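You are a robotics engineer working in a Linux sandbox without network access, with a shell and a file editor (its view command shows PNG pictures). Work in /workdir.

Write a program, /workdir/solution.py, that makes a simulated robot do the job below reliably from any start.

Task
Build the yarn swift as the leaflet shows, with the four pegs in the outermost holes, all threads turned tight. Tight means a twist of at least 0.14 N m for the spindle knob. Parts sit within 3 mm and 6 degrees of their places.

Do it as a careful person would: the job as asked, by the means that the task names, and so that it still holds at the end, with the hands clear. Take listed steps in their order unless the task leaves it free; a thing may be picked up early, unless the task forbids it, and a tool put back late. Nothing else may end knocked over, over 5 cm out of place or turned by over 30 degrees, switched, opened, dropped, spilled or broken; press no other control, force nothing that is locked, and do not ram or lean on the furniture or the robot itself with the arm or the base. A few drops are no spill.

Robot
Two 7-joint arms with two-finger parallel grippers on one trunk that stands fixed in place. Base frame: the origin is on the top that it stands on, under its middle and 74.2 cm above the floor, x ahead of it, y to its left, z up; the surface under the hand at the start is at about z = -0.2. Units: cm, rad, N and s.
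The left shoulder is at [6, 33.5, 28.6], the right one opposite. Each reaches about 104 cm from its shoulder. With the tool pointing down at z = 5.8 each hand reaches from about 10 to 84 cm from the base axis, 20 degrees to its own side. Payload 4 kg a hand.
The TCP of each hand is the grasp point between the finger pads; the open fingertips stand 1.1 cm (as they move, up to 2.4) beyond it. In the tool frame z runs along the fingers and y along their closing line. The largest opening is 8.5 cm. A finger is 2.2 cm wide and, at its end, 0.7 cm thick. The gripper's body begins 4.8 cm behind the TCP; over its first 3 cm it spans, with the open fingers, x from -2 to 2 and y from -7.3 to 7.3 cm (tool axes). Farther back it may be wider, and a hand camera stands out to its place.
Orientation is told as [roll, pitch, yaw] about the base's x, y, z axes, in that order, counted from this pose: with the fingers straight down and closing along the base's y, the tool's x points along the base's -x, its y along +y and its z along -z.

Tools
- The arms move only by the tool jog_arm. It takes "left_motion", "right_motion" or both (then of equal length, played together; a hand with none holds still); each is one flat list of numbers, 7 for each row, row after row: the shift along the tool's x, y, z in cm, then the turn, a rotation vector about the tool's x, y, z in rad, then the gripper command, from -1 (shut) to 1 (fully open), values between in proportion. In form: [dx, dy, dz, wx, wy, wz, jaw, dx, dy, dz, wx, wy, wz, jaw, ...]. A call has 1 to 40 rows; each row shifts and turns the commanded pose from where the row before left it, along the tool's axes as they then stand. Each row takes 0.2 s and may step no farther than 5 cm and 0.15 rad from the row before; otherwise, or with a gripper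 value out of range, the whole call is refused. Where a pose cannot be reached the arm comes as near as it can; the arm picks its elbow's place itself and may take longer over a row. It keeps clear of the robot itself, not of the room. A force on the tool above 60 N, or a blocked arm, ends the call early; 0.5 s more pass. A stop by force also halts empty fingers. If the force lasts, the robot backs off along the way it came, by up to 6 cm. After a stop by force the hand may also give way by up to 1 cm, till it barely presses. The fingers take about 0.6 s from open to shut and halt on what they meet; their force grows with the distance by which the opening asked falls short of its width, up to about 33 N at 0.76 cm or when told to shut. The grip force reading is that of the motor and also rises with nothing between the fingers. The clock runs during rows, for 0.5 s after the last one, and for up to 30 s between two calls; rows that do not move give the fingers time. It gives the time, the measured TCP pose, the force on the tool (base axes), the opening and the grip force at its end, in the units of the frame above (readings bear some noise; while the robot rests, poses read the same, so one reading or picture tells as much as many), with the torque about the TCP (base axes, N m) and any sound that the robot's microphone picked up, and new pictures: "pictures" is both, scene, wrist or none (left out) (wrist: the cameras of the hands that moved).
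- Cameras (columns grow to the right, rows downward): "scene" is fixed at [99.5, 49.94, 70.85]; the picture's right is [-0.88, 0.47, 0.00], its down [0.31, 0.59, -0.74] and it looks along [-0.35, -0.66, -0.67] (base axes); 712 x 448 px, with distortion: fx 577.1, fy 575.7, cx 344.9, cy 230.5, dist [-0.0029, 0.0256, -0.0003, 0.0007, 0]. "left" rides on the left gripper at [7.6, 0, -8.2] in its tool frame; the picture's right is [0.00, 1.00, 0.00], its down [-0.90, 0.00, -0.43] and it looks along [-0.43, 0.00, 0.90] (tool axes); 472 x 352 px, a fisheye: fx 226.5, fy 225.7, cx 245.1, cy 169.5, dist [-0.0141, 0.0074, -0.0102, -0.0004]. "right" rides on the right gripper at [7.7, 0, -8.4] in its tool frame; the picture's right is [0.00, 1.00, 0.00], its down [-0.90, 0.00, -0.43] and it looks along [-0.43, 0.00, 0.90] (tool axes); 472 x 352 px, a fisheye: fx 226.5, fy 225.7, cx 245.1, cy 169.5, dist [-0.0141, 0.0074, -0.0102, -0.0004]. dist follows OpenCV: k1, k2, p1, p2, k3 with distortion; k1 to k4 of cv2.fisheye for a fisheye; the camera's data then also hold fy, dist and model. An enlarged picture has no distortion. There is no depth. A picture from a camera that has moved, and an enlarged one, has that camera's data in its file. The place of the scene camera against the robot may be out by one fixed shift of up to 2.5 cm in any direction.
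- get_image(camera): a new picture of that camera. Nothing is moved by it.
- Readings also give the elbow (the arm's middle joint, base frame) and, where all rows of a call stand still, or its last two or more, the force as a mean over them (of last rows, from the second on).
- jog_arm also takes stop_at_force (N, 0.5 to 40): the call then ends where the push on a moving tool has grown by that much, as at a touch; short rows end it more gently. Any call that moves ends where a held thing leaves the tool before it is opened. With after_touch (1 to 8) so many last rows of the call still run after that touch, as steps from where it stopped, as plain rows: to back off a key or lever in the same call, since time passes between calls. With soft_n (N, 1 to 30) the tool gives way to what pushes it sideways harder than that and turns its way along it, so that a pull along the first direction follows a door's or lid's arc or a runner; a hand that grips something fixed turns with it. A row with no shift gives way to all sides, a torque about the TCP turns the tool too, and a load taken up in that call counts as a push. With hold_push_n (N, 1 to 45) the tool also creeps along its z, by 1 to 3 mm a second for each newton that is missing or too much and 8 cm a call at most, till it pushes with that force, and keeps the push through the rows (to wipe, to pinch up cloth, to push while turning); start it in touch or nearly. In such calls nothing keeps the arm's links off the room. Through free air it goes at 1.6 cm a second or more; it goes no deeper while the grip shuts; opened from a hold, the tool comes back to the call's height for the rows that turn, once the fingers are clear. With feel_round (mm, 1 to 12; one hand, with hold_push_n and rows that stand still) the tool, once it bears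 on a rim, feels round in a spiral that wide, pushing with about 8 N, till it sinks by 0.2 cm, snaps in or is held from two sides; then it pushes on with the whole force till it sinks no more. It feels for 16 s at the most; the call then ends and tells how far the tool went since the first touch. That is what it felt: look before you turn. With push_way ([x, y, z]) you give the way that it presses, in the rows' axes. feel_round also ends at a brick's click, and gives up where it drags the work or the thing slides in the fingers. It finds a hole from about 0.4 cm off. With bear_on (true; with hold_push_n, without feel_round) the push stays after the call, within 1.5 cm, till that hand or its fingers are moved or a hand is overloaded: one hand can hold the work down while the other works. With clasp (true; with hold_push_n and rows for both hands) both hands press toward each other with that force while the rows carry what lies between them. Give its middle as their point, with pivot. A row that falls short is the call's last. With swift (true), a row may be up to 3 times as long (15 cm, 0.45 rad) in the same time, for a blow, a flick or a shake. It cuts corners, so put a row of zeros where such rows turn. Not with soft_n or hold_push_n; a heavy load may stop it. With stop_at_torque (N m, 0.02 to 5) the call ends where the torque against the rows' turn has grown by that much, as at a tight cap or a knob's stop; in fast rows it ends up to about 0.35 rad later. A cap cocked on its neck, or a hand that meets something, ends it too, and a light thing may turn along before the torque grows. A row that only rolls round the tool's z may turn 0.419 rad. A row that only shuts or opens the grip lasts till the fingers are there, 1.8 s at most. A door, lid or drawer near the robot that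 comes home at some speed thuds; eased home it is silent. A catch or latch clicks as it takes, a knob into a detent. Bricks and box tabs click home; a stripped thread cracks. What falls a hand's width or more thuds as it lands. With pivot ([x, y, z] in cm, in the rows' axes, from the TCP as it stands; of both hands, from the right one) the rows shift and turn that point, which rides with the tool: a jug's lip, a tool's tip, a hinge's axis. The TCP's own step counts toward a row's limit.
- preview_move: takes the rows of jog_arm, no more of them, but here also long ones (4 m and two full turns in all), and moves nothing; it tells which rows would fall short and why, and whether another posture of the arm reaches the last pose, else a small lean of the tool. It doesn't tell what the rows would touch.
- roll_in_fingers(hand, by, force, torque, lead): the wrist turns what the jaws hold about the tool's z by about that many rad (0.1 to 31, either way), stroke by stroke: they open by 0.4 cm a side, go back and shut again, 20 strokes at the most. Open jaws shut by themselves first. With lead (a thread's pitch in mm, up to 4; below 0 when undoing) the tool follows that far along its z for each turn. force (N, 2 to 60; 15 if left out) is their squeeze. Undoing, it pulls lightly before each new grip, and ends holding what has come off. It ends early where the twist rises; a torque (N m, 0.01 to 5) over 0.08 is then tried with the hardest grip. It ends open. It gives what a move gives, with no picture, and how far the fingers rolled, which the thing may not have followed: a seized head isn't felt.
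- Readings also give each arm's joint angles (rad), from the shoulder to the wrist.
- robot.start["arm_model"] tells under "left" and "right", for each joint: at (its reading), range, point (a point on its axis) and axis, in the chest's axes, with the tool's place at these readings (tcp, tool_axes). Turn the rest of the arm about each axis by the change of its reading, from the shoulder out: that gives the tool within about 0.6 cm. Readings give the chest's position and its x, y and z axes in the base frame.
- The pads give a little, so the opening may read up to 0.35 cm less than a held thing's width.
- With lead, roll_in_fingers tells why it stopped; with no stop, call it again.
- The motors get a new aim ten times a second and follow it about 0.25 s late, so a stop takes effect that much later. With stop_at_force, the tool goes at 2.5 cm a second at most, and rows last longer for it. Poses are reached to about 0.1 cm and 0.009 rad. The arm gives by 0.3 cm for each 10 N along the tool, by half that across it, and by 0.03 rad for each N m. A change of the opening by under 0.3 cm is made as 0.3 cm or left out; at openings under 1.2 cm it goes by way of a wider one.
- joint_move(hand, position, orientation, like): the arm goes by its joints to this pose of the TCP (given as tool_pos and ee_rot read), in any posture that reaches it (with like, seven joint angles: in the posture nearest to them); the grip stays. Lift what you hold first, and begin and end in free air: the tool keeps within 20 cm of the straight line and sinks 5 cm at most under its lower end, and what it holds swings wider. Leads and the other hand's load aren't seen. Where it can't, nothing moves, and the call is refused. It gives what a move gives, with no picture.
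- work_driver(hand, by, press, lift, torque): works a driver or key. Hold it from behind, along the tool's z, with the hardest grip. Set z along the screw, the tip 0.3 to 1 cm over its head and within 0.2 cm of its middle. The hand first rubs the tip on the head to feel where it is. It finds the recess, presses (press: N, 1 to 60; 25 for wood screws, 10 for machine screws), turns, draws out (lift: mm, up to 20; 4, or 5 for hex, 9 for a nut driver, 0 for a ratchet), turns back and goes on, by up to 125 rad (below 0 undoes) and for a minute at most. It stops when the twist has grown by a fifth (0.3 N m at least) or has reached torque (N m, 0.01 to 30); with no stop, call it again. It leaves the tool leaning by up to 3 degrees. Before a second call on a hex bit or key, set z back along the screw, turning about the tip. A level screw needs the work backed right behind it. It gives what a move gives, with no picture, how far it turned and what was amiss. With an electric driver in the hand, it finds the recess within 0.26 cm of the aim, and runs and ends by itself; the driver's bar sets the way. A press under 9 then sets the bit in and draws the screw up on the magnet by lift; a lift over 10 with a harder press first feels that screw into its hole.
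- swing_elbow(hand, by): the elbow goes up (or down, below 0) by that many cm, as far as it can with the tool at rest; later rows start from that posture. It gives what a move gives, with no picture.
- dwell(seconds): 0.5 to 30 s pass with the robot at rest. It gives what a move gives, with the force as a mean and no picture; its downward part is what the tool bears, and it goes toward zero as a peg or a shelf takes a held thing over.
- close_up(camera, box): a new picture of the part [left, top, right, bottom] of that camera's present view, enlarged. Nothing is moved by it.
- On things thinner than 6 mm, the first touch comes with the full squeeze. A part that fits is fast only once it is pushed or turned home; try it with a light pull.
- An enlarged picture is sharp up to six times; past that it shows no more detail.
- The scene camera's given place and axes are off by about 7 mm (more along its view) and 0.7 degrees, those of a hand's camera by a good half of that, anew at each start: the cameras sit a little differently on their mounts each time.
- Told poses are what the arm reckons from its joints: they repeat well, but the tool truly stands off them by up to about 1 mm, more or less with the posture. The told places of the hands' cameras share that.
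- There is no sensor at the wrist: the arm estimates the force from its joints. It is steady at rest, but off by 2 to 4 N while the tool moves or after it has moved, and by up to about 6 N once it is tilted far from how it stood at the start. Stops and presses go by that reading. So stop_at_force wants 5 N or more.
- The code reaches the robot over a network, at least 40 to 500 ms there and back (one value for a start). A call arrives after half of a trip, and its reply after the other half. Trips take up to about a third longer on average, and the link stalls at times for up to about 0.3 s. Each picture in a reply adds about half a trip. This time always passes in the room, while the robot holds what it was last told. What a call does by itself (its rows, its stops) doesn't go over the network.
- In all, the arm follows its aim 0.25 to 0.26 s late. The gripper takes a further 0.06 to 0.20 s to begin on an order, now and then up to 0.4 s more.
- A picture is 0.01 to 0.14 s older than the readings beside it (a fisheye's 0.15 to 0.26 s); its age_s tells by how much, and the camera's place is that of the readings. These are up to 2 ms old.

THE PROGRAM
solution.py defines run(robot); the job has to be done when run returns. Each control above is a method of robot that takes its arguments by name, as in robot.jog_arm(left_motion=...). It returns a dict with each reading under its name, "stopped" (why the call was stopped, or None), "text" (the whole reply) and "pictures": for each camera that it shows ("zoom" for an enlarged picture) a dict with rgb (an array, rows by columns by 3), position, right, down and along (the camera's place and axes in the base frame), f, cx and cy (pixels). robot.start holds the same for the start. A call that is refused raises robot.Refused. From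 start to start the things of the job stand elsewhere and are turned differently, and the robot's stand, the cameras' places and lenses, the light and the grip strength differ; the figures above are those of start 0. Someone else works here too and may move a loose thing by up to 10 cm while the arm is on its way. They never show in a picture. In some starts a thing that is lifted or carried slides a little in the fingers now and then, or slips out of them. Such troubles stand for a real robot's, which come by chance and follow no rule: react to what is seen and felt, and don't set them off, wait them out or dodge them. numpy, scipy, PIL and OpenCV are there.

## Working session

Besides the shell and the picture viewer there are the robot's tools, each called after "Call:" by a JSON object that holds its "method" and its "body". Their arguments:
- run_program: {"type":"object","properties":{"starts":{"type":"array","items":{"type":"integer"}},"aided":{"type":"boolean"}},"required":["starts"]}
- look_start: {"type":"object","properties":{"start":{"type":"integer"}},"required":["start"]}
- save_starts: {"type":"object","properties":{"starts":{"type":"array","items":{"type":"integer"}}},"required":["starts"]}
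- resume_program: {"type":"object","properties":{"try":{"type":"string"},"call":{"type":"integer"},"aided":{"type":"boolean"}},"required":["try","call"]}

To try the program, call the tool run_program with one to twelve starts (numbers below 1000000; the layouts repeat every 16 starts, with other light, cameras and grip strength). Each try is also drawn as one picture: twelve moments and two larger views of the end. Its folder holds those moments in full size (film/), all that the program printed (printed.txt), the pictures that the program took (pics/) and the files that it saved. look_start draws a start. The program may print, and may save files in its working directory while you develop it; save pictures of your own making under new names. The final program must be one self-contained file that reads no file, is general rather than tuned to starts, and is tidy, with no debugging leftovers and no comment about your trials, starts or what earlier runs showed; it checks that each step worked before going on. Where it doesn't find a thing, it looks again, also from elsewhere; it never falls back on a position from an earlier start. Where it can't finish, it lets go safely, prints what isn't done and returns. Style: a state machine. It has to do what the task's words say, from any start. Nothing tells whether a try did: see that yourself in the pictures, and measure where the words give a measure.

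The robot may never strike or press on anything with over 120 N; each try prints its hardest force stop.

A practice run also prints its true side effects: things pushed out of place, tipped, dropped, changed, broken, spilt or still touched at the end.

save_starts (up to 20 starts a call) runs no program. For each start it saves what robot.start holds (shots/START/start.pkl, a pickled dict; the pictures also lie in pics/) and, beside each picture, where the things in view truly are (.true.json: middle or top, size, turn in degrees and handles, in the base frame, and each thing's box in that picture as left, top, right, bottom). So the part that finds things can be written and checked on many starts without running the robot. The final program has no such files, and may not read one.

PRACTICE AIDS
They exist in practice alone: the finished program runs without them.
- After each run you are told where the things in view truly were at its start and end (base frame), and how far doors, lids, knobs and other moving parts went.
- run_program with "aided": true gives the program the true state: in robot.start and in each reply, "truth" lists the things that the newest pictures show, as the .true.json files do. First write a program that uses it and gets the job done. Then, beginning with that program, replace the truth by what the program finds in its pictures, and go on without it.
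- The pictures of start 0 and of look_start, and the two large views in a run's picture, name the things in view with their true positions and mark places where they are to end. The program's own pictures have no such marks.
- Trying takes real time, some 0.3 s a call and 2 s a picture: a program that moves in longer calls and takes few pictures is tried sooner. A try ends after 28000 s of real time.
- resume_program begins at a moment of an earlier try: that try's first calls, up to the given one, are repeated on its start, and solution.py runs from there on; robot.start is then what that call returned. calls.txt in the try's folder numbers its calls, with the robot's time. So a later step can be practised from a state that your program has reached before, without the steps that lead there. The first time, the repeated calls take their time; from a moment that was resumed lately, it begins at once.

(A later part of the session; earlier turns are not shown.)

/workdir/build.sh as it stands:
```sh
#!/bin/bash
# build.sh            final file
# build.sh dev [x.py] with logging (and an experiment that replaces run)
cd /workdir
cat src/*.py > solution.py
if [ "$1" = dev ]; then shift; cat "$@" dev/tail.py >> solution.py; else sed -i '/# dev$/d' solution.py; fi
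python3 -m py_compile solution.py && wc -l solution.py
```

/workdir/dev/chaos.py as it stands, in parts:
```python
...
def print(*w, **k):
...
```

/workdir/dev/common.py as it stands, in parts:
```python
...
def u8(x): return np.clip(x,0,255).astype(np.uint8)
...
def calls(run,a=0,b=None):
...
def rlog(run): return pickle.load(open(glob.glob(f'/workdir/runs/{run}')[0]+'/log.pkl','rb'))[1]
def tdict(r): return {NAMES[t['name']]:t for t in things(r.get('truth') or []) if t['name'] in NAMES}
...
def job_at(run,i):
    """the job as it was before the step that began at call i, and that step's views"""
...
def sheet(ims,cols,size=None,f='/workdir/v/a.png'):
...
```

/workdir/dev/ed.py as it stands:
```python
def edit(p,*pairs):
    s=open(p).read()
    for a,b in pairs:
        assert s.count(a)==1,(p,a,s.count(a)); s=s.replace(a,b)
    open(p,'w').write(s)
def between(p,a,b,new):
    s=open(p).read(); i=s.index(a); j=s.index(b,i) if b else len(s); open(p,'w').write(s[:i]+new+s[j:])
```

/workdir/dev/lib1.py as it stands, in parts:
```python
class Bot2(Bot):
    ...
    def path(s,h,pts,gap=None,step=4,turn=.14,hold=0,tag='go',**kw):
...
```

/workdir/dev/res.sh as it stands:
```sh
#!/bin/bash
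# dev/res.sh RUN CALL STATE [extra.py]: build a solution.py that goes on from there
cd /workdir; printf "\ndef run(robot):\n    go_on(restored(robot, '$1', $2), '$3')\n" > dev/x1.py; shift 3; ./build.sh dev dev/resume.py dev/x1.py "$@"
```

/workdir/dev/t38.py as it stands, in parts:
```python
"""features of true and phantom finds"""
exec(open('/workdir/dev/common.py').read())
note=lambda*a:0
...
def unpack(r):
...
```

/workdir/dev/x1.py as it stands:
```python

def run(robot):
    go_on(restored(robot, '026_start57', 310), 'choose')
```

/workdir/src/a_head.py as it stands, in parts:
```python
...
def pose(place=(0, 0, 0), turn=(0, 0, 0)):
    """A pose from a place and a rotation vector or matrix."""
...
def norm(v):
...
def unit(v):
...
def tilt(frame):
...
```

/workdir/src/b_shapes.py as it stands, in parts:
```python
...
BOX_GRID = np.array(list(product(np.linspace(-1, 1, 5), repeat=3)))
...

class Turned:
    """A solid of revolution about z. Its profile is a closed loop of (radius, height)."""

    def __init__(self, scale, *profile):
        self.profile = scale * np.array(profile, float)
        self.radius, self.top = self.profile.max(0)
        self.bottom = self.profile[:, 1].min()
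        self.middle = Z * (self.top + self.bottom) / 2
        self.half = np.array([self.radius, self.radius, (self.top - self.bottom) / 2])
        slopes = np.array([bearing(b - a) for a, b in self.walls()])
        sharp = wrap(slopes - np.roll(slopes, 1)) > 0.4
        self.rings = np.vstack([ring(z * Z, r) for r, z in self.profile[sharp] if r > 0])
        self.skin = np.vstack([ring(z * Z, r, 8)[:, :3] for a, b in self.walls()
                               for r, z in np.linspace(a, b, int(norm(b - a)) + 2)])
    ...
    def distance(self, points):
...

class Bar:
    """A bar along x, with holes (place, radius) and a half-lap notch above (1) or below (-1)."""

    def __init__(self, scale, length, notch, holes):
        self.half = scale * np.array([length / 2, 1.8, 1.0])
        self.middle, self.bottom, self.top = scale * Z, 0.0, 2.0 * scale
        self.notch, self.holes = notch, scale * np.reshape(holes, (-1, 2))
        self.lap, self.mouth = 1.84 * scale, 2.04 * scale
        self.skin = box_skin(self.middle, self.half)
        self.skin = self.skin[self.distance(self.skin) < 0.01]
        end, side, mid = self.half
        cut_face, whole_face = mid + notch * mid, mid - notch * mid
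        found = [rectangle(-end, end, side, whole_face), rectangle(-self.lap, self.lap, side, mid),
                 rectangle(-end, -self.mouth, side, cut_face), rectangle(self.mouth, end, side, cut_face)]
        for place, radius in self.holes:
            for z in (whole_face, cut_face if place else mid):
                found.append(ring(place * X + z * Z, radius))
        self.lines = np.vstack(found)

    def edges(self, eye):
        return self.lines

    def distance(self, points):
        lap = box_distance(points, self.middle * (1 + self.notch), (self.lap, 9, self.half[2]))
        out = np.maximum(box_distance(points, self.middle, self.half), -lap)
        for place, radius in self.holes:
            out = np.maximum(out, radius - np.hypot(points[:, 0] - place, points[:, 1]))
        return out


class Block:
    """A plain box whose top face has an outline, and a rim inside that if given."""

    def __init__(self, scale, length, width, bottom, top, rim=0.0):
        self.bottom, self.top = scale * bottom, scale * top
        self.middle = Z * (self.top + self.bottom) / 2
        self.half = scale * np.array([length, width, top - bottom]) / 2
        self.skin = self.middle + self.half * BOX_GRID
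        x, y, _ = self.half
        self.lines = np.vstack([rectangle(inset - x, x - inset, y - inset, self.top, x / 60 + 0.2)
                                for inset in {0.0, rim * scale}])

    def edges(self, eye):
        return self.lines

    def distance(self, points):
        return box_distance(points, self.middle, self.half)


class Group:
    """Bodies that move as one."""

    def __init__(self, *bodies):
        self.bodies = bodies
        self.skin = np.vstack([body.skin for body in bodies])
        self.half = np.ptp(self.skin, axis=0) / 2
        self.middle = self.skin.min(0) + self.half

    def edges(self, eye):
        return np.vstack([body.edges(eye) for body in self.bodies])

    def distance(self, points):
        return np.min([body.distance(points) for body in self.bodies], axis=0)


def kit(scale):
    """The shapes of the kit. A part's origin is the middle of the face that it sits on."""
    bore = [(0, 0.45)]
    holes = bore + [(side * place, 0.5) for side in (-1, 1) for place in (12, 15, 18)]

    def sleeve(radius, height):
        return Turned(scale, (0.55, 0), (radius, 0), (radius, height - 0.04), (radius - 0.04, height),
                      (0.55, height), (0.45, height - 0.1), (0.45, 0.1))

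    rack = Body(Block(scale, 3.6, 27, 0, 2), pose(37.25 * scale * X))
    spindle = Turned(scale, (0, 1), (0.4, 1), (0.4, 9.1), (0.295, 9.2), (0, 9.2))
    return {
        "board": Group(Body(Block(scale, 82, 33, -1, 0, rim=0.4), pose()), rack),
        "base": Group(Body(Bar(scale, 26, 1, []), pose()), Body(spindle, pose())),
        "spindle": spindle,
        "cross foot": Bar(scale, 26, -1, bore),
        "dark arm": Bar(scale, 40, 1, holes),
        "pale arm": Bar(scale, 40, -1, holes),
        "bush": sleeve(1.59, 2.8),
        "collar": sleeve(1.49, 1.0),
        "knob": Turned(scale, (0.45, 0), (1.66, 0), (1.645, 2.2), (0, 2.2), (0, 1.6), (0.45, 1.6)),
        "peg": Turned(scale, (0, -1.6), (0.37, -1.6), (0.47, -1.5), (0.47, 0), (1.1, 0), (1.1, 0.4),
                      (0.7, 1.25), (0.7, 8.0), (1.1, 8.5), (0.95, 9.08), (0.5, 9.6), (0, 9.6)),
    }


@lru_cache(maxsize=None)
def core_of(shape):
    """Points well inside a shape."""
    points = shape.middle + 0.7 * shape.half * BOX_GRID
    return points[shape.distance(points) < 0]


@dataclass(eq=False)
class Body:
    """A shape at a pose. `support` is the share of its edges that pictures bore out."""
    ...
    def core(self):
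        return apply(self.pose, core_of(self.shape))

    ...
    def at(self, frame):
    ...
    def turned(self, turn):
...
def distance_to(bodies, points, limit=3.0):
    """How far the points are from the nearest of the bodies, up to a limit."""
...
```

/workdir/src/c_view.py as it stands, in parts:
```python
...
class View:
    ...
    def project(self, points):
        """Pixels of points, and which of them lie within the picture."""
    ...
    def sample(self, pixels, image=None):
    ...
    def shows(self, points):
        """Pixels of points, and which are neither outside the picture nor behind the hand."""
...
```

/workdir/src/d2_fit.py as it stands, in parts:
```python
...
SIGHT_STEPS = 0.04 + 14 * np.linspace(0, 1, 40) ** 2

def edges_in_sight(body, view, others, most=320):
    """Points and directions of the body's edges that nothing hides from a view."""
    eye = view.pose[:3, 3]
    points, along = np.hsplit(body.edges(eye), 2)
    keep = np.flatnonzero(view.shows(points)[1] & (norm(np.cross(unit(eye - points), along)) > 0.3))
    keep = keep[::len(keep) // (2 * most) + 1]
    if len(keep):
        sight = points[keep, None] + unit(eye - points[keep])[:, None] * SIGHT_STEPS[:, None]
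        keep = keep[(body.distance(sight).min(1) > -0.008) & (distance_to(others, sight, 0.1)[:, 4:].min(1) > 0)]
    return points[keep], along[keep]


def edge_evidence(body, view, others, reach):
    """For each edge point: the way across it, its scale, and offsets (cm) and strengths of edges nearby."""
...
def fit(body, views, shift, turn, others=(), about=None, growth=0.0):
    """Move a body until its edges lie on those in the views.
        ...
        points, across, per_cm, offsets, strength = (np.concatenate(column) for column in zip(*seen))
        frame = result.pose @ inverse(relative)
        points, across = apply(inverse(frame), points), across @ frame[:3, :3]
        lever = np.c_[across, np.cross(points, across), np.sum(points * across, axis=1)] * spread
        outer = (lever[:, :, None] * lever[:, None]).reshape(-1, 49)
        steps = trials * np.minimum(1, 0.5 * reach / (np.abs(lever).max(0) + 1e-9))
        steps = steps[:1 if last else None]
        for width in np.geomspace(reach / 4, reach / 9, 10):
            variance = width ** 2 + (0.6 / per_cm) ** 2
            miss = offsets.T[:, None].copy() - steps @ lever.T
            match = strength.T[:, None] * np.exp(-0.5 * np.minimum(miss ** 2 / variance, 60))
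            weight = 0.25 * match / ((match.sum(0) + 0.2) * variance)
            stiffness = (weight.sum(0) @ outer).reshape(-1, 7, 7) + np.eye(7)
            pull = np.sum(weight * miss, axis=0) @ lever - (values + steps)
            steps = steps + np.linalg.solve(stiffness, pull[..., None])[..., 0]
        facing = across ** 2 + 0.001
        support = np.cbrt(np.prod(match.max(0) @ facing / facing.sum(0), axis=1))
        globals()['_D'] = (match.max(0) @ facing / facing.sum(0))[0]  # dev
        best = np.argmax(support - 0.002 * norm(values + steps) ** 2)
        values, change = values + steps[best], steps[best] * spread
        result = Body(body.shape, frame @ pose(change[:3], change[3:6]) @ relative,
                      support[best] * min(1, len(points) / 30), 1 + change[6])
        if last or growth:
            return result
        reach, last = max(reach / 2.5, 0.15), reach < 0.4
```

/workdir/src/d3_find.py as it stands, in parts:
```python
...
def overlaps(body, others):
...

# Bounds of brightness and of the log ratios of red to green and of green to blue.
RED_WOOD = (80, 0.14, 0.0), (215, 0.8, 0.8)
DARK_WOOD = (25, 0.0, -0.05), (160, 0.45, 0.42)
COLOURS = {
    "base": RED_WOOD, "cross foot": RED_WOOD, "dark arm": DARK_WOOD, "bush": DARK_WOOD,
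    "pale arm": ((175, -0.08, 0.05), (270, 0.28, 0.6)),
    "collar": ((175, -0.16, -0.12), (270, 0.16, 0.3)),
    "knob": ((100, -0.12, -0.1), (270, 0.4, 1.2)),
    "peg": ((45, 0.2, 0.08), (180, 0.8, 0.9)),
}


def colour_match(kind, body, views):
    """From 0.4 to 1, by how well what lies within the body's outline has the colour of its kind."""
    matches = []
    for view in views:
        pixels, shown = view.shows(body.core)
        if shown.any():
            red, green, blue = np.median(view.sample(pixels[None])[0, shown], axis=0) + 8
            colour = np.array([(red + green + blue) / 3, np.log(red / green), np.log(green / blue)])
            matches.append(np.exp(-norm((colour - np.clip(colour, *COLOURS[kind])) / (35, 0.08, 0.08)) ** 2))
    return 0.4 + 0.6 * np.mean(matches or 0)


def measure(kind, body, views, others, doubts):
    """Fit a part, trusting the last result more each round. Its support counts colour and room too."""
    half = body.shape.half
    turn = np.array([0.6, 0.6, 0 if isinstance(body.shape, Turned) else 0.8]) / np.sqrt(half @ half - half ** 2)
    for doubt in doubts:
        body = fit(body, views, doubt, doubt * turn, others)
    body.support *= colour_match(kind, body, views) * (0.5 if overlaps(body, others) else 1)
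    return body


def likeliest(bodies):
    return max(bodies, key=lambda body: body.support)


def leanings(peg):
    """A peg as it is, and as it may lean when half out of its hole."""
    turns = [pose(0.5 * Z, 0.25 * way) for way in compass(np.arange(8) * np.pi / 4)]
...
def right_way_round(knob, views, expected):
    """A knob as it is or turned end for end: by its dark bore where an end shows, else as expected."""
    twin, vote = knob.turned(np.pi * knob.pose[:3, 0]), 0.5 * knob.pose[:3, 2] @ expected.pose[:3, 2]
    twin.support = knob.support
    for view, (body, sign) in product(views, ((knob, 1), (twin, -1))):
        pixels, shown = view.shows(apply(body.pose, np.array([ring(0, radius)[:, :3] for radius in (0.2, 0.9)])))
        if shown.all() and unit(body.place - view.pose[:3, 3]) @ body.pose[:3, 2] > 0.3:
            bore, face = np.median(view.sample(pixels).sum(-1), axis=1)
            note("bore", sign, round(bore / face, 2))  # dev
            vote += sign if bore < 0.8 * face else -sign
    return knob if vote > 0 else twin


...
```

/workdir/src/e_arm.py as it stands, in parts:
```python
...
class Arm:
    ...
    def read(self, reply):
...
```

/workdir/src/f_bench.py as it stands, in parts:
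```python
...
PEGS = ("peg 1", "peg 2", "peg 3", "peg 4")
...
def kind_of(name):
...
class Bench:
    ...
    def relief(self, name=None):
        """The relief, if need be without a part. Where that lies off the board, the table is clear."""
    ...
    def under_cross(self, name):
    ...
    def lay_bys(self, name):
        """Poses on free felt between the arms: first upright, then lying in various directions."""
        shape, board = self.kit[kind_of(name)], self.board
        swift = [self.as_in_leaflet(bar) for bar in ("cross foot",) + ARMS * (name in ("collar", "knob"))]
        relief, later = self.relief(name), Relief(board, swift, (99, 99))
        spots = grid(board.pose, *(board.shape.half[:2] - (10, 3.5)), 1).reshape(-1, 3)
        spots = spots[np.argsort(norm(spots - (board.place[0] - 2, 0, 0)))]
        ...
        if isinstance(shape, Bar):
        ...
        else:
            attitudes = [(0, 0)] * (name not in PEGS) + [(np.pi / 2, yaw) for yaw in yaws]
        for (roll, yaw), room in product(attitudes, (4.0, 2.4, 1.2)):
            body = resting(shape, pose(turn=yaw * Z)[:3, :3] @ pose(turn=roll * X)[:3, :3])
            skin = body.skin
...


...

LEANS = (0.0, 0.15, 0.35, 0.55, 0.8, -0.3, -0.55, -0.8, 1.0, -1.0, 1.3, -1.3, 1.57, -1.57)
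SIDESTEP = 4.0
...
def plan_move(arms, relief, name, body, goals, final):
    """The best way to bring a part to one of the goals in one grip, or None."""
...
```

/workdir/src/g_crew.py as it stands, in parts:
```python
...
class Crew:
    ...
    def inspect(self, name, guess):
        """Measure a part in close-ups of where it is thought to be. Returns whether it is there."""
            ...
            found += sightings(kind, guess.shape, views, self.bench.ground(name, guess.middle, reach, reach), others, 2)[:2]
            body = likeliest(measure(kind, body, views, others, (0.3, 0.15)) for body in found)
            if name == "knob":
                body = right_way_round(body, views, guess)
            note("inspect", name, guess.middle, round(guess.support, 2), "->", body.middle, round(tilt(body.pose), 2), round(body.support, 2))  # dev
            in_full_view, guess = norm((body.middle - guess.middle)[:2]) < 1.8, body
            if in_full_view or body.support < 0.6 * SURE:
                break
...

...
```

View /workdir/v/a.png

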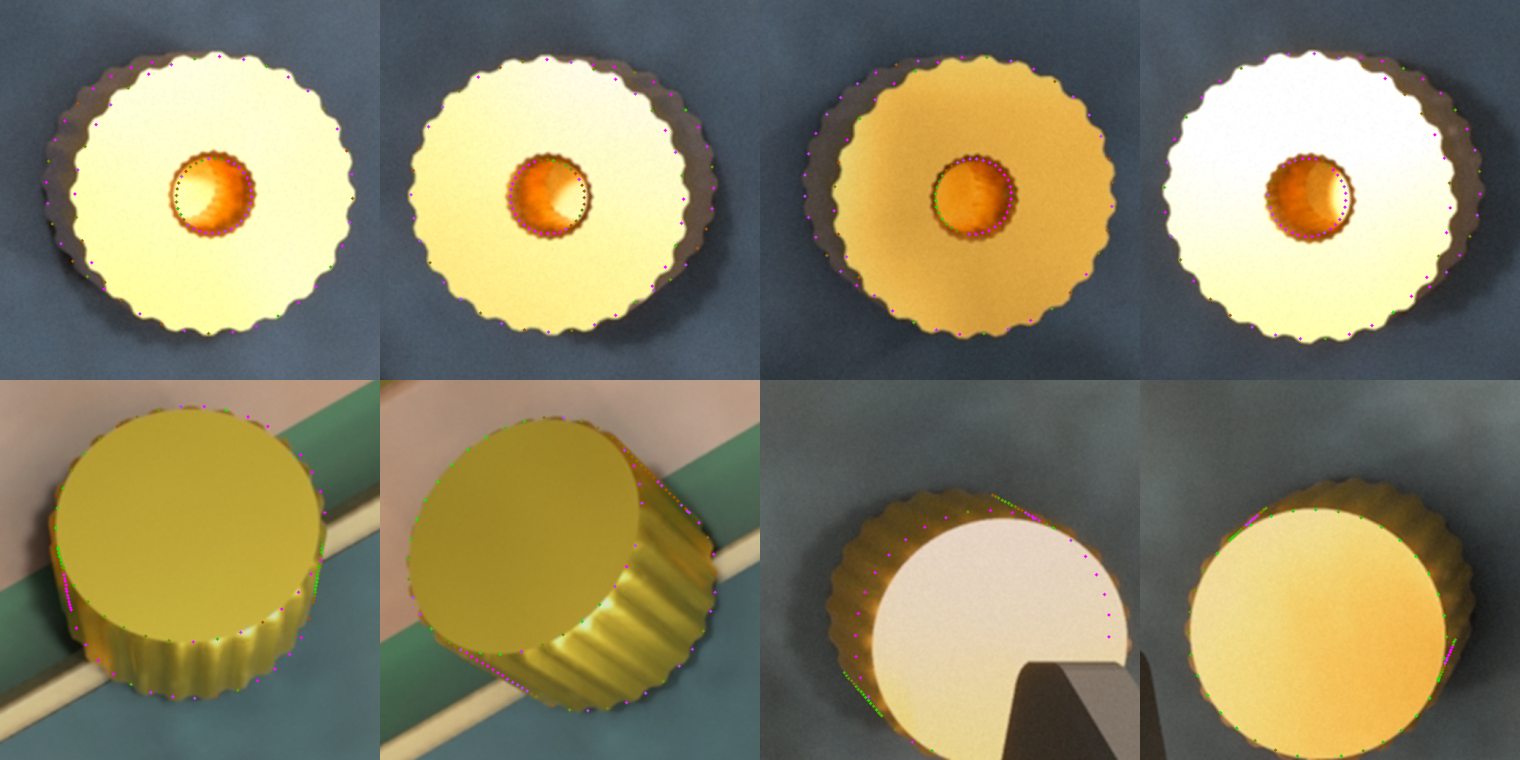

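```bash
cd /workdir; cat > dev/e9.py <<'E'
import sys; sys.path.insert(0,'/workdir/dev')
from ed import *
edit('src/b_shapes.py',('(0.45, 0), (1.66, 0), (1.645, 2.2), (0, 2.2), (0, 1.6), (0.45, 1.6))','(0.52, 0), (1.68, 0), (1.645, 2.2), (0, 2.2), (0, 1.6), (0.45, 1.6))'))
edit('src/d2_fit.py',('''def edges_in_sight(body''','''def sight_lines(points, view):
    return points[:, None] + unit(view.pose[:3, 3] - points)[:, None] * SIGHT_STEPS[:, None]


def unhidden(points, view, others):
    return distance_to(others, sight_lines(points, view)[:, 4:], 0.1).min(1) > 0


def edges_in_sight(body'''),
('''        sight = points[keep, None] + unit(eye - points[keep])[:, None] * SIGHT_STEPS[:, None]
        keep = keep[(body.distance(sight).min(1) > -0.008) & (distance_to(others, sight, 0.1)[:, 4:].min(1) > 0)]
''','''        in_front = body.distance(sight_lines(points[keep], view)).min(1) > -0.008
        keep = keep[in_front & unhidden(points[keep], view, others)]
'''))
between('src/d3_find.py','# Bounds of brightness','def likeliest','''# Bounds of brightness and of the log ratios of red to green and of green to blue.
RED_WOOD = (80, 0.14, 0.0), (215, 0.8, 0.8)
DARK_WOOD = (25, 0.0, -0.05), (160, 0.45, 0.42)
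PALE_WOOD = (175, -0.08, 0.05), (270, 0.28, 0.6)
PEG_WOOD = (45, 0.2, 0.08), (180, 0.8, 0.9)
NYLON = (175, -0.16, -0.12), (270, 0.16, 0.3)
BRASS = (70, -0.1, 0.48), (270, 0.35, 1.3)
GLEAM = (200, -0.12, -0.05), (270, 0.14, 0.5)
COLOURS = {"base": [RED_WOOD], "cross foot": [RED_WOOD], "dark arm": [DARK_WOOD], "bush": [DARK_WOOD],
           "pale arm": [PALE_WOOD], "collar": [NYLON], "knob": [BRASS, GLEAM], "peg": [PEG_WOOD]}


def colour_match(kind, body, views, others=()):
    """From 0.4 to 1, by how well what can be seen of the body has the colour of its kind."""
    matches, (lows, highs) = [], np.swapaxes(COLOURS[kind], 0, 1)
    for view in views:
        pixels, shown = view.shows(body.core)
        shown &= unhidden(body.core, view, others)
        if shown.any():
            red, green, blue = np.median(view.sample(pixels[None])[0, shown], axis=0) + 8
            colour = np.array([(red + green + blue) / 3, np.log(red / green), np.log(green / blue)])
            matches.append(np.exp(-norm((colour - np.clip(colour, lows, highs)) / (35, 0.08, 0.08)).min() ** 2))
    return 0.4 + 0.6 * np.mean(matches or 0)


def measure(kind, body, views, others, doubts):
    """Fit a part, trusting the last result more each round.

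    It has less support if its colour is wrong, if it has no room, or if it is mostly hidden.
    """
    half = body.shape.half
    turn = np.array([0.6, 0.6, 0 if isinstance(body.shape, Turned) else 0.8]) / np.sqrt(half @ half - half ** 2)
    for doubt in doubts:
        body = fit(body, views, doubt, doubt * turn, others)
    in_sight = max(np.mean(unhidden(body.core, view, others)) for view in views)
    body.support *= colour_match(kind, body, views, others) * (0.5 if overlaps(body, others) else 1) * min(1, in_sight / 0.6)
    return body


''')
E
python3 dev/e9.py; cat > dev/x.py <<'E'
__name__='x'
exec(open('/workdir/dev/t38.py').read())
out={}
for r in rows:
    b,V,x,oth=unpack(r); k=kind_of(r['name'])
    y=measure(k,x,V,oth,(.3,.15))
    if k=='knob': y=likeliest([y,measure(k,x.turned(np.pi*x.pose[:3,0]),V,oth,(.3,.15))])
    out.setdefault((k,r['err']<.8),[]).append((r['support'],y.support))
for k,a in sorted(out.items()):
    a=sorted(a,key=lambda e:e[1]*(1 if k[1] else -1)); print(k,len(a),*['%.0f>%.0f'%(100*p,100*q) for p,q in a[:12]])
E
python3 dev/x.py
```

```text
('bush', np.True_) 27 42>43 43>43 44>44 47>47 49>49 49>49 51>51 51>51 51>51 51>51 55>55 58>58
('collar', np.True_) 25 41>41 43>42 44>45 47>47 47>47 47>47 48>48 51>51 52>52 55>55 57>57 58>58
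('cross foot', np.True_) 22 37>33 36>36 37>37 40>40 41>41 46>43 44>44 44>44 45>45 48>48 48>48 48>48
('dark arm', np.True_) 24 37>37 40>41 41>41 41>41 41>41 42>42 42>42 44>44 46>46 46>46 46>46 48>48
('knob', np.False_) 49 35>34 32>28 41>28 55>25 48>22 41>22 44>22 38>20 48>19 57>19 65>19 39>19
('knob', np.True_) 34 18>10 50>40 43>41 46>41 43>43 47>46 49>47 47>47 50>48 39>49 47>49 28>50
('pale arm', np.True_) 14 43>43 46>46 51>51 52>52 54>54 55>55 56>56 57>57 58>58 59>59 62>62 67>67
('peg', False) 6 48>43 23>23 21>20 17>18 17>17 23>1
('peg', np.True_) 63 23>23 27>27 27>27 30>30 32>32 33>33 35>35 35>35 37>37 37>37 38>37 38>38
```

```bash
cd /workdir; cat >> dev/common.py <<'E'
def marked(x,v,oth,half=330,k=2):
    im=cv2.resize(u8(v.rgb),None,fx=k,fy=k,interpolation=cv2.INTER_CUBIC); e=edge_evidence(x,v,oth,.15)
    if e is None: return im[:2*half,:2*half]
    p,ac,pc,off,st=e; m=(st*np.exp(-.5*off**2/(.017**2+(.6/pc[:,None])**2))).max(1); P=(v.project(p)[0]+.5)*k-.5
    for q,w in zip(P,m): cv2.circle(im,tuple(q.round().astype(int)),2,(int(255*(1-w)),int(255*w),255*int(w<.3)),-1)
    c=np.clip(P.mean(0).astype(int),half,np.array(im.shape[1::-1])-half); return im[c[1]-half:c[1]+half,c[0]-half:c[0]+half]
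E
cat > dev/x.py <<'E'
__name__='x'
exec(open('/workdir/dev/t38.py').read())
R=[r for r in rows if r['name'] in PEGS and (r['err']<.8 and r['support']<.33 or r['err']>.8 and r['support']>.3)]
ims=[]
for r in R:
    b,V,x,oth=unpack(r); print(r['run'],r['call'],round(r['support'],2),round(r['err'],1))
    ims+=[marked(x,v,oth) for v in V]
sheet(ims,4,380)
E
python3 dev/x.py
```

```text
026_start51 524 0.23 0.1
026_start51 524 0.3 0.2
026_start51 566 0.48 1.7
026_start51 566 0.27 0.1
026_start51 566 0.27 0.0
026_start60 443 0.32 0.1
```

View /workdir/v/a.png

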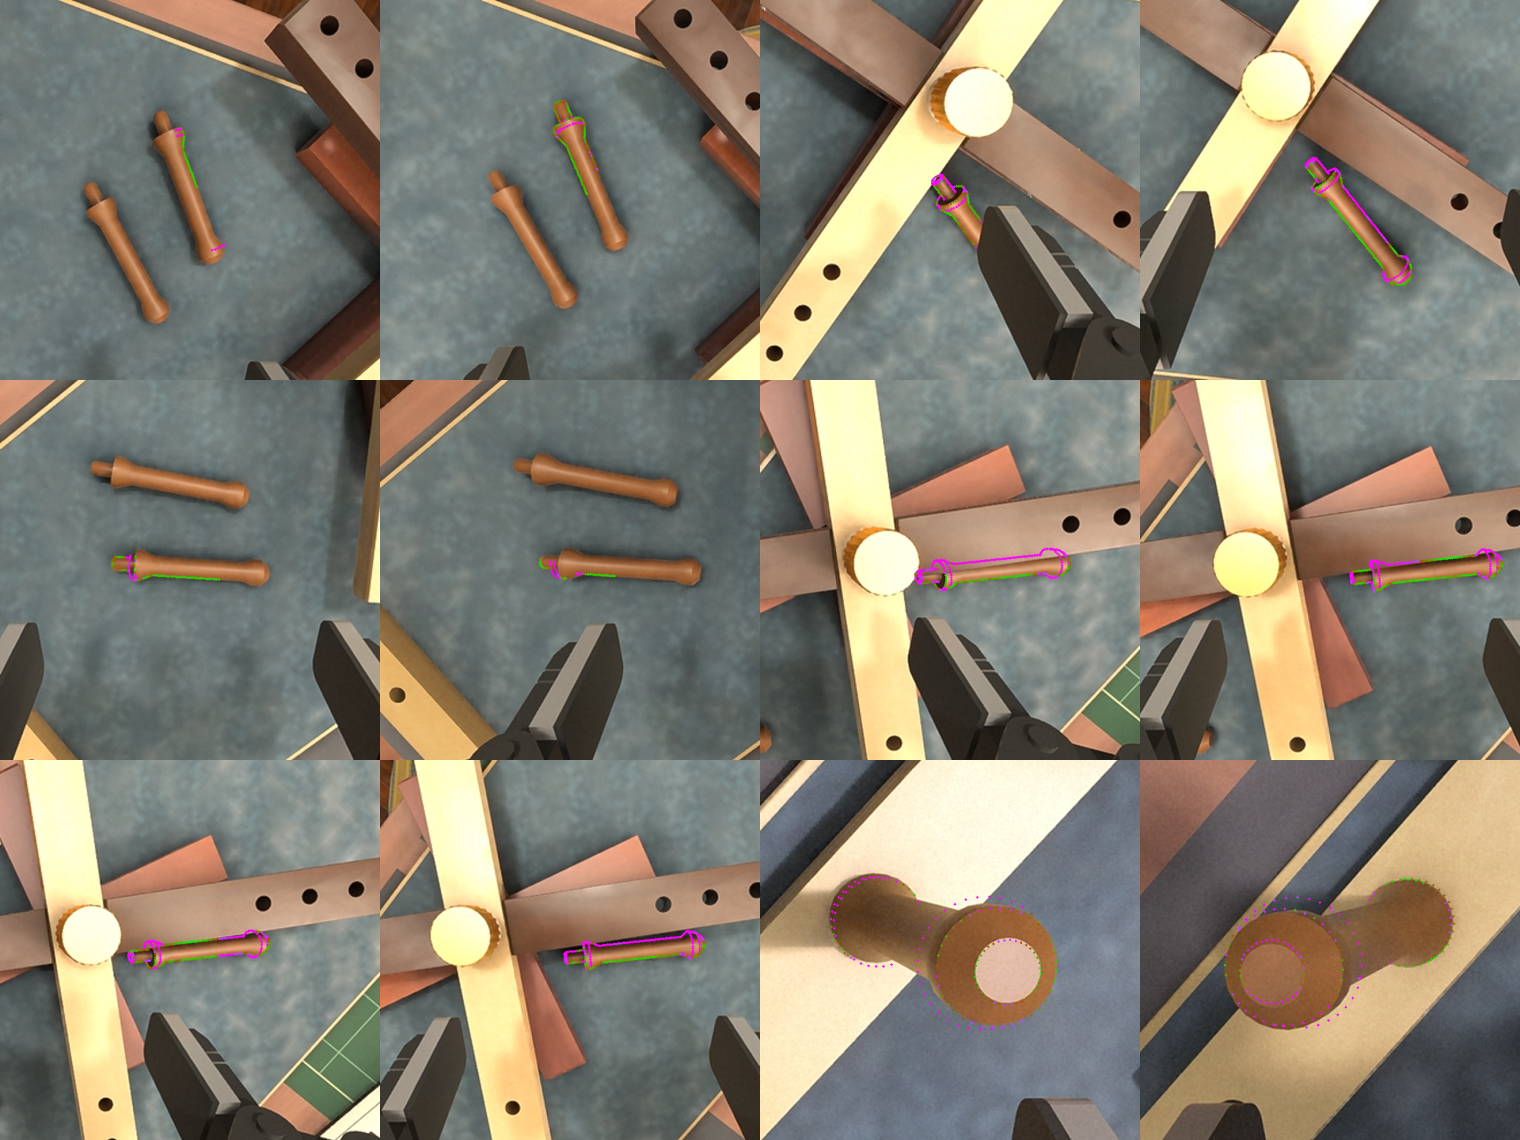

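```bash
cd /workdir; dev/res.sh 026_start57 310 choose; python3 -c "import ast;ast.parse(open('solution.py').read())"
```

```text
1985 solution.py
```

Call:
{"method": "resume_program", "body": {"try": "026_start57", "call": 310, "aided": true}}

```text
start 57: the program ran to its end; ended at 1211 s after 265 calls; force stops 0; side effects: none; picture: runs/028_start57/film.png
truly, at the start (base frame, cm): cross foot middle [80.2, -20.7, 1.8], turned -56.0 degrees; spacer bush middle [65.9, -17.2, 2.2], turned 13.0 degrees; dark swift arm middle [60.0, -23.3, 1.8], turned 135.0 degrees; pale swift arm middle [54.9, -28.5, 1.8], turned 135.0 degrees; nylon collar middle [55.9, 1.1, 1.3], turned -45.0 degrees; yarn peg middle [30.7, 26.6, 6.7], turned 135.0 degrees; yarn peg middle [25.9, 21.7, 6.7], turned 135.0 degrees; yarn peg middle [21.1, 16.8, 6.7], turned 135.0 degrees; yarn peg middle [16.2, 12.0, 6.7], turned 135.0 degrees; spindle knob middle [52.0, -7.6, 1.9], turned 18.0 degrees; yarn swift leaflet middle [36.3, -39.8, 12.5], turned 130.0 degrees; swift base middle [38.9, 4.0, 5.3], turned 135.0 degrees; yarn swift project board middle [49.3, -6.4, 1.3], turned 135.0 degrees
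truly, at the end (base frame, cm): cross foot middle [38.9, 4.0, 1.8], turned -135.0 degrees; spacer bush middle [38.8, 4.0, 4.1], turned 39.0 degrees; dark swift arm middle [38.9, 4.0, 6.5], turned 151.0 degrees; pale swift arm middle [38.9, 3.9, 6.5], turned -119.0 degrees; nylon collar middle [38.9, 4.0, 7.9], turned -77.0 degrees; yarn peg middle [30.7, 26.6, 6.7], turned 135.0 degrees; yarn peg middle [25.9, 21.7, 6.7], turned 135.0 degrees; yarn peg middle [21.1, 16.9, 6.7], turned 135.0 degrees; yarn peg middle [16.2, 12.0, 6.7], turned 135.0 degrees; spindle knob middle [49.7, -9.9, 1.9], turned -136.0 degrees; yarn swift project board middle [49.3, -6.4, 1.3], turned 135.0 degrees; swift base middle [38.9, 4.0, 5.3], turned 135.0 degrees; yarn swift leaflet middle [36.3, -39.8, 12.5], turned 130.0 degrees
knob: it doesn't go on in this grip
knob: it can't be gripped where it is
knob: it can't be gripped where it is
knob: it can't be gripped where it is
Not done: knob, peg 1, peg 2, peg 3, peg 4
real 766 cpu 237 calls 265 from 3948
```

```bash
cd /workdir; grep -v "^swift\|^elbow\|^host\|^tip\|^reach\|== .* \(reach\|grip\|devise\)" runs/028*/notes.txt | cut -c1-150 | head -100; python3 - <<'E'
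exec(open('/workdir/dev/common.py').read())
last=None
for i,(n,kw,r,tag) in enumerate(rlog('028*'),1):
    t=tdict(r).get('knob')
    if t and (last is None or abs(t['tilt']-last)>12): print(i,tag,t['centre'],t['tilt']); last=t['tilt']
E
```

```text
== 0 choose knob
inspect knob [46.472  0.288  1.868] 0.0 -> [45.081  2.651  2.686] 1.48 0.11
inspect knob [ 39.096 -19.392   1.35 ] 0.53 -> [ 38.947 -20.358  -0.697] 1.56 0.1
inspect knob [ 37.165 -21.511   1.034] 0.31 -> [ 33.16  -24.344   1.995] 0.27 0.22
inspect knob [ 33.16  -24.344   1.995] 0.22 -> [ 33.336 -26.489   3.175] 1.46 0.12
inspect knob [76.294 -3.687  0.932] 0.24 -> [80.057  0.592  1.728] 1.55 0.18
inspect knob [ 30.321 -20.01    1.439] 0.42 -> [ 25.584 -20.369   0.767] 1.64 0.24
bore -1 1.01
bore -1 1.01
inspect knob [ 25.584 -20.369   0.767] 0.24 -> [ 30.176 -20.96    0.607] 0.42 0.19
inspect knob [ 86.284 -13.606   0.49 ] 0.33 -> [86.381 -8.271  0.95 ] 1.41 0.12
bore -1 1.07
inspect knob [32.463 27.555  3.881] 0.54 -> [31.98  27.919  2.958] 1.47 0.11
== 67 uncover knob
== 67 turn_cross knob
== 74 choose knob
inspect knob [46.472  0.288  1.868] 0.0 -> [52.016  3.461  1.84 ] 0.04 0.31
bore 1 0.75
bore 1 0.61
inspect knob [52.016  3.461  1.84 ] 0.31 -> [52.062  3.417  1.921] 3.13 0.41
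== 87 drag knob
drag [ 0.011  0.    -0.552] [ 0.2 -2.5  1.6] [1.295 1.524 0.   ]
dragged [ 1.291  1.4   -0.552] [-2.2 -4.3  5.4]
== 94 choose knob
bore 1 0.54
bore 1 0.72
inspect knob [52.062  3.417  1.864] 0.0 -> [53.299  4.811  1.904] 3.11 0.36
bore 1 0.6
bore 1 0.82
inspect knob [53.299  4.811  1.904] 0.36 -> [53.279  4.78   1.857] 3.12 0.34
== 107 drag knob
drag [ 0.035  0.087 -0.542] [-0.4 -0.9  1.5] [-0.67  -1.884  0.   ]
dragged [-0.535 -1.583 -0.542] [0.4 1.7 3.7]
== 113 choose knob
bore 1 0.53
bore 1 0.91
inspect knob [53.279  4.78   1.864] 0.0 -> [52.682  3.239  1.998] 3.12 0.36
== 122 drag knob
drag [ 0.013 -0.015 -0.552] [-1.1 -1.4  1.6] [0.821 1.824 0.   ]
dragged [ 0.883  1.625 -0.562] [-1.4 -5.2  5.6]
== 128 choose knob
bore 1 0.58
bore 1 0.7
inspect knob [52.682  3.239  1.864] 0.0 -> [53.523  4.793  1.934] 3.13 0.35
== 137 drag knob
drag [-0.026  0.03  -0.552] [ 0.7 -1.8  1.3] [-0.706 -1.871  0.   ]
dragged [-0.626 -1.79  -0.572] [-0.3 -0.1  5.9]
== 143 choose knob
bore 1 0.51
bore 1 0.96
inspect knob [53.523  4.793  1.864] 0.0 -> [52.935  2.985  1.971] 3.1 0.32
bore 1 0.63
bore 1 0.79
inspect knob [52.935  2.985  1.971] 0.32 -> [52.923  3.005  1.972] 3.12 0.36
== 156 drag knob
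drag [ 0.029  0.023 -0.542] [ 1.7 -0.7  1.2] [0.791 1.837 0.   ]
dragged [ 0.929  1.823 -0.562] [-0.7 -2.7  5.2]
== 162 choose knob
bore 1 0.53
bore 1 0.71
inspect knob [52.923  3.005  1.864] 0.0 -> [53.823  4.832  1.937] 3.11 0.36
bore 1 0.6
bore 1 0.8
inspect knob [53.823  4.832  1.937] 0.36 -> [53.848  4.8    1.917] 3.11 0.38
== 175 drag knob
drag [-0.036  0.001 -0.552] [-0.9 -1.4  0.4] [-0.752 -1.853  0.   ]
dragged [-0.596 -1.589 -0.562] [1.5 2.8 4.4]
== 181 choose knob
bore 1 0.52
bore 1 0.9
inspect knob [53.848  4.8    1.864] 0.0 -> [53.178  3.227  1.953] 3.13 0.29
bore 1 0.59
bore 1 0.86
inspect knob [53.192  3.334  2.736] 0.85 -> [53.208  3.211  1.982] 0.01 0.35
plan knob 0 right True 0.0 [53.208  3.211  3.423] [38.872  3.963 11.232]
== 202 align knob
load [-0.02  -0.001 -0.108] [ 0.002 -0.034 -0.   ] 0.36
load [-0.042 -0.023 -0.092] [ 0.    -0.031  0.   ] 0.38
load [-0.038 -0.015 -0.096] [ 0.003 -0.034  0.   ] 0.36
== 206 enter knob
enter depth -0.04 [-0.005 -0.023] [ 0.7 -0.6  1.5]
== 209 lift_off knob
SETBACK it doesn't go on in this grip
== 210 recover knob
== 210 replan knob
== 214 lay_down knob
load [-0.055 -0.052 -0.015] [-0.001 -0.007 -0.   ] 0.55
== 219 choose knob
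bore 1 0.46
bore 1 0.74
inspect knob [ 49.769 -11.61    1.864] 0.0 -> [ 49.864 -11.657   1.896] 3.13 0.36
== 228 drag knob
drag [ 0.001  0.002 -0.522] [0.  0.8 2.8] [-0.206  1.989  0.   ]
dragged [-0.139  1.762 -0.502] [ 0.8 -1.6  4.9]
== 237 choose knob
bore 1 0.67
bore 1 0.53
inspect knob [ 49.864 -11.657   1.864] 0.0 -> [49.724 -9.943  1.909] 3.12 0.44
SETBACK it can't be gripped where it is
== 247 recover knob
1 choose knob [52.0, 3.4, 1.9] 180
211 replan knob [34.2, 6.2, 18.1] 160
215 lay_down knob [49.7, -11.7, 3.8] 178
```

```bash
cd /workdir; cat > dev/e9.py <<'E'
import sys; sys.path.insert(0,'/workdir/dev')
from ed import *
edit('src/g_crew.py',('''            body = likeliest(measure(kind, body, views, others, (0.3, 0.15)) for body in found)
            if name == "knob":
                body = right_way_round(body, views, guess)
''','''            if name == "knob":
                found = [right_way_round(body, views, guess) for body in found]
            body = likeliest(measure(kind, body, views, others, (0.3, 0.15)) for body in found)
'''))
edit('src/d3_find.py',('''    twin.support = knob.support
''',''),('for radius in (0.2, 0.9)','for radius in (0.35, 0.9)'),('np.median(view.sample(pixels).sum(-1), axis=1)','np.percentile(view.sample(pixels).sum(-1), 25, axis=1)'))
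E
python3 dev/e9.py; cat > dev/x.py <<'E'
exec(open('/workdir/dev/common.py').read())
run='028_start57'
for i in (143,181):
    j,V=job_at(run,i); V=V[2:4]; j.crew.close_ups=lambda b:V; j.crew.inspect('knob',j.bench.parts['knob'])
for i in (87,228):
    j,_=job_at(run,i); b=j.bench; name='knob'; body=b.parts[name]; relief=b.relief(name); arms=j.crew.arms
    plan=lambda s,g,f=False: plan_move(arms,relief,name,body.at(s),g,f)
    L=list(b.lay_bys(name)); U=[l for l in L if tilt(l)<.1]; print(body.middle,b.under_cross(name),len(L),[u[:2,3].round() for u in U])
    for l in L[len(U)::3]:
        a,c=plan(body.pose,[l]),plan(l,U); print(l[:2,3].round(),a and round(a.cost,1),c and round(c.cost,1),end='; ')
E
python3 dev/x.py
```

```text
bore 1 0.96
bore 1 0.93
bore 1 0.38
bore 1 0.63
bore -1 0.38
bore -1 0.63
inspect knob [53.523  4.793  1.864] 0.0 -> [52.935  2.985  1.971] 3.1 0.32
bore 1 0.38
bore 1 0.62
bore 1 0.38
bore 1 0.63
bore -1 0.38
bore -1 0.63
inspect knob [52.935  2.985  1.971] 0.32 -> [52.935  2.985  1.969] 3.1 0.32
bore 1 0.94
bore 1 0.91
bore 1 0.4
bore 1 0.68
bore -1 0.39
bore -1 0.66
inspect knob [53.848  4.8    1.864] 0.0 -> [53.202  3.212  1.903] 3.12 0.31
[52.062  3.417  1.864] False 27 [array([ 50., -11.]), array([50., -9.]), array([50., -7.])]
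[ 50. -12.] None None; [ 50. -13.] None None; [ 51. -12.] None None; [ 51. -12.] None None; [ 51. -10.] None None; [ 50. -11.] None 3.2; [ 49. -11.] None 3.1; [ 49. -12.] None None; [ 49.864 -11.657   1.864] False 27 [array([ 50., -12.]), array([50., -9.]), array([49., -8.])]
[ 50. -12.] None None; [ 50. -13.] None None; [ 51. -12.] None None; [ 51. -12.] None None; [ 51. -10.] None None; [ 50. -11.] None 3.2; [ 49. -11.] None 3.2; [ 49. -12.] None None; 
```

```bash
cd /workdir; cat > dev/e9.py <<'E'
import sys; sys.path.insert(0,'/workdir/dev')
from ed import *
edit('src/f_bench.py',('1.57, -1.57)','1.57, -1.57, 2.35, -2.35)'))
edit('src/b_shapes.py',('''class Turned:
    """A solid of revolution about z. Its profile is a closed loop of (radius, height)."""

    def __init__(self, scale, *profile):
        self.profile = scale * np.array(profile, float)
''','''class Shape:
    """A solid within a box (`middle`, `half`), with points all over its `skin`.

    It tells its edges as seen from an eye, and its distance from points (below 0 inside).
    `flutes` is how far its true edges stray from those.
    """

    flutes = 0.0

    @cached_property
    def core(self):
        """Points well inside."""
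        points = self.middle + 0.7 * self.half * BOX_GRID
        return points[self.distance(points) < 0]


class Turned(Shape):
    """A solid of revolution about z. Its profile is a closed loop of (radius, height)."""

    def __init__(self, scale, *profile, flutes=0.0):
        self.profile, self.flutes = scale * np.array(profile, float), flutes
'''),('class Bar:','class Bar(Shape):'),('class Block:','class Block(Shape):'),('class Group:','class Group(Shape):'),
('''@lru_cache(maxsize=None)
def core_of(shape):
    """Points well inside a shape."""
    points = shape.middle + 0.7 * shape.half * BOX_GRID
    return points[shape.distance(points) < 0]


''',''),('core_of(self.shape)','self.shape.core'),('(0, 1.6), (0.45, 1.6))','(0, 1.6), (0.45, 1.6), flutes=0.035)'))
edit('src/d2_fit.py',('variance = width ** 2 + (0.6 / per_cm) ** 2','variance = width ** 2 + body.shape.flutes ** 2 + (0.6 / per_cm) ** 2'))
E
python3 dev/e9.py; grep -l core_of dev/*.py; python3 dev/x.py | grep -v bore; cat > dev/x2.py <<'E'
__name__='x'
exec(open('/workdir/dev/t38.py').read())
out={}
for r in rows:
    if r['name']!='knob': continue
    b,V,x,oth=unpack(r); k=kind_of(r['name'])
    y=measure(k,right_way_round(x,V,x),V,oth,(.3,.15))
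    out.setdefault((k,r['err']<.8),[]).append((r['support'],y.support))
for k,a in sorted(out.items()):
    a=sorted(a,key=lambda e:e[1]*(1 if k[1] else -1)); print(k,len(a),*['%.0f>%.0f'%(100*p,100*q) for p,q in a[:12]])
E
python3 dev/x2.py
```

```text
dev/e9.py
inspect knob [53.523  4.793  1.864] 0.0 -> [52.903  2.987  1.988] 3.13 0.49
inspect knob [52.903  2.987  1.988] 0.49 -> [52.904  2.988  1.988] 3.13 0.49
inspect knob [53.848  4.8    1.864] 0.0 -> [53.203  3.227  1.924] 3.12 0.46
[52.062  3.417  1.864] False 27 [array([ 50., -11.]), array([50., -9.]), array([50., -7.])]
[ 50. -12.] None None; [ 50. -13.] None None; [ 51. -12.] None None; [ 51. -12.] None None; [ 51. -10.] None None; [ 50. -11.] None 3.2; [ 49. -11.] None 3.1; [ 49. -12.] 7.1 None; [ 49.864 -11.657   1.864] False 27 [array([ 50., -12.]), array([50., -9.]), array([49., -8.])]
[ 50. -12.] None None; [ 50. -13.] 6.3 None; [ 51. -12.] 6.3 None; [ 51. -12.] None None; [ 51. -10.] None None; [ 50. -11.] None 3.2; [ 49. -11.] None 3.2; [ 49. -12.] 7.1 None; 
('knob', np.False_) 49 35>36 41>36 32>30 55>26 48>24 41>23 38>22 57>21 44>21 48>20 65>20 39>20
('knob', np.True_) 34 18>14 46>54 50>58 43>59 39>62 28>63 26>63 34>63 50>63 47>63 47>63 25>64
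```

```bash
cd /workdir; cat dev/t31.py
```

```text
"""planner on randomly dropped parts: python3 dev/t31.py NAME COUNT"""
exec(open('dev/common.py').read())
class Fake: pass
ims=[]; rng=np.random.default_rng(int((sys.argv+['0'])[3])); name=sys.argv[1]; res=Counter(); t0=time.time()
for it in range(int(sys.argv[2])):
    st=it%16; r=Fake(); r.start=pickle.load(open(f'shots/{st}/start.pkl','rb')); arms=Arm(r,'left'),Arm(r,'right')
    T=truth(st); B,s=tboard(T); b=Bench(Body(kit(s)['board'],B),s); n=name if name!='peg' else PEGS[rng.integers(4)]
    for t in T:
        if t['name'] in NAMES and 'peg' not in t['name']: b.parts[NAMES[t['name']]]=tbody(t,b.kit).at(pose(at_height(t['centre'],B[2,3]),Z*np.radians(t['yaw'])))
    for m,f in zip(PEGS,b.rack_places()): b.parts[m]=Body(b.kit['peg'],f)
    for m in list(STACK)+list(PEGS):
        if m==n: break
        b.parts[m]=b.parts[m].at(b.seats(m)[0]); b.fitted.append(m)
    p0=b.parts[n].place; roll=rng.choice({'peg':[np.pi/2],'collar':[0],'bush':[0,np.pi/2],'knob':[0,np.pi/2,np.pi]}.get(name,[np.pi/2,np.pi])); R=b.relief(n); R=Relief(b.board,b.without(n,*b.cross),(0,0))
    while 1:
        body=resting(b.parts[n].shape,(pose(turn=rng.uniform(0,7)*Z)@pose(turn=roll*X))[:3,:3]); body=body.at(shifted(body.pose,at_height(p0+rng.normal(size=3)*5,B[2,3])))
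        if R.lift(body.skin,0.2,0)<.1 and min(distance_to(b.without(n)[1:],body.skin))>0: break
    b.parts[n]=body; out=[]; d=(st,n,round(roll,1),apply(inverse(B),body.middle).round()[:2],round(np.degrees(bearing((inverse(B)@body.pose)[:3,2]))))
    for k in range(6):
        for a in (b.turn_home(),0,.4,-.4,.8,-.8):
            p=(a==0 or plan_turn(arms,b,a)) and plan_for(arms,b.with_cross_turned(a),n,True)
            if p:
                if a: b=b.with_cross_turned(a); res['turn']+=1
                break
        if not p:
            out.append('FAIL'); R=b.relief(n); sh=b.parts[n].shape; S=[b.parts[n].pose@t for t in symmetries(n,sh)]
            out.append(sum(best_stance(a,S,g[-1][1],R,grip_width(sh))[1] is not None for a in arms for g in grips(n,sh,False))); out.append(len(list(b.lay_bys(n))))
            H=u8(b.relief().heights*14+30)[::-1]; c=R.cells(apply(R.frame,b.parts[n].middle[None]))[0]; ims.append(H[500-c[1]-80:500-c[1]+80,c[0]-80:c[0]+80]); break
        b.parts[n]=body.at(p.put@inverse(p.pick)@b.parts[n].pose); out.append(f'{p.arm.side[0]}{p.cost:.1f}')
        if p.final: break
    res['FAIL' if 'FAIL' in out else len(out)]+=1
    if 'FAIL' in out or len(out)>3: print(*d,out)
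ims and sheet(ims,8); print(name,res,round(time.time()-t0))
```

```bash
cd /workdir; cat > dev/e9.py <<'E'
import sys; sys.path.insert(0,'/workdir/dev')
from ed import *
edit('src/d2_fit.py',('''        result = Body(body.shape, frame @ pose(change[:3], change[3:6]) @ relative,
                      support[best] * min(1, len(points) / 30), 1 + change[6])
''','''        # Few edges, or loosely matched ones, are borne out by chance more easily.
        worth = min(1, len(points) / 30) * (1 - 5 * body.shape.flutes)
        result = Body(body.shape, frame @ pose(change[:3], change[3:6]) @ relative, worth * support[best], 1 + change[6])
'''))
edit('src/f_bench.py',('''        for (roll, yaw), room in product(attitudes, (4.0, 2.4, 1.2)):
''','''        # A knob that has to be turned over needs room for a leaning hand on two sides.
        for (roll, yaw), room in product(attitudes, (4.0, 2.4, 1.2) + (11.0,) * (name == "knob")):
'''))
E
python3 dev/e9.py; export OMP_NUM_THREADS=1 OPENBLAS_NUM_THREADS=1; (timeout 570 python3 dev/t31.py knob 16 1 > /tmp/o1 2>&1 &); timeout 570 python3 dev/t31.py knob 16; cat /tmp/o1
```

```text
knob Counter({3: 8, 2: 8}) 32
knob Counter({3: 8, 2: 6, 1: 2, 'turn': 2}) 25
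```

```bash
cd /workdir; wc -l runs/028_start57/calls.txt; sed -n '1,2p;383,386p' runs/028_start57/calls.txt | cut -c1-120; python3 - <<'E'
exec(open('/workdir/dev/common.py').read())
calls('028*',71,76)
E
dev/res.sh 028_start57 74 choose
```

```text
575 runs/028_start57/calls.txt
1 5.6 s jog_arm
2 5.7 s get_image
383 720.7 s jog_arm
384 722.1 s jog_arm
385 723.1 s jog_arm
386 725.3 s jog_arm
72 jog_ l 1 715.9 [47.96, 4.05, 8.24] 3.53 [-0.1, -0.7, 0.6] [ 0.8  0.7  0.3  1.6 -0.2  0.9 -0.4]  turn_cross knob
73 jog_ l 21 720.7 [46.84, -0.4, 8.27] 3.53 [1.4, 0.3, 1.1] [ 0.8  0.8  0.2  1.5 -0.1  0.9 -0.1]  turn_cross knob
74 jog_ l 1 722.1 [46.84, -0.4, 8.26] 5.14 [0.9, 0.7, 1.0] [ 0.8  0.8  0.2  1.5 -0.1  0.9 -0.1]  turn_cross knob
75 jog_ l 2 723.1 [46.81, -0.45, 11.28] 5.14 [0.7, 0.5, -0.4] [ 0.8  0.7  0.2  1.5 -0.1  1.  -0.1]  choose knob
76 jog_ l 8 725.3 [40.87, 8.93, 19.72] 8.5 [0.2, 0.4, 0.1] [ 0.6  0.2  0.1  2.1 -0.1  0.5  0.3]  choose knob
1995 solution.py
```

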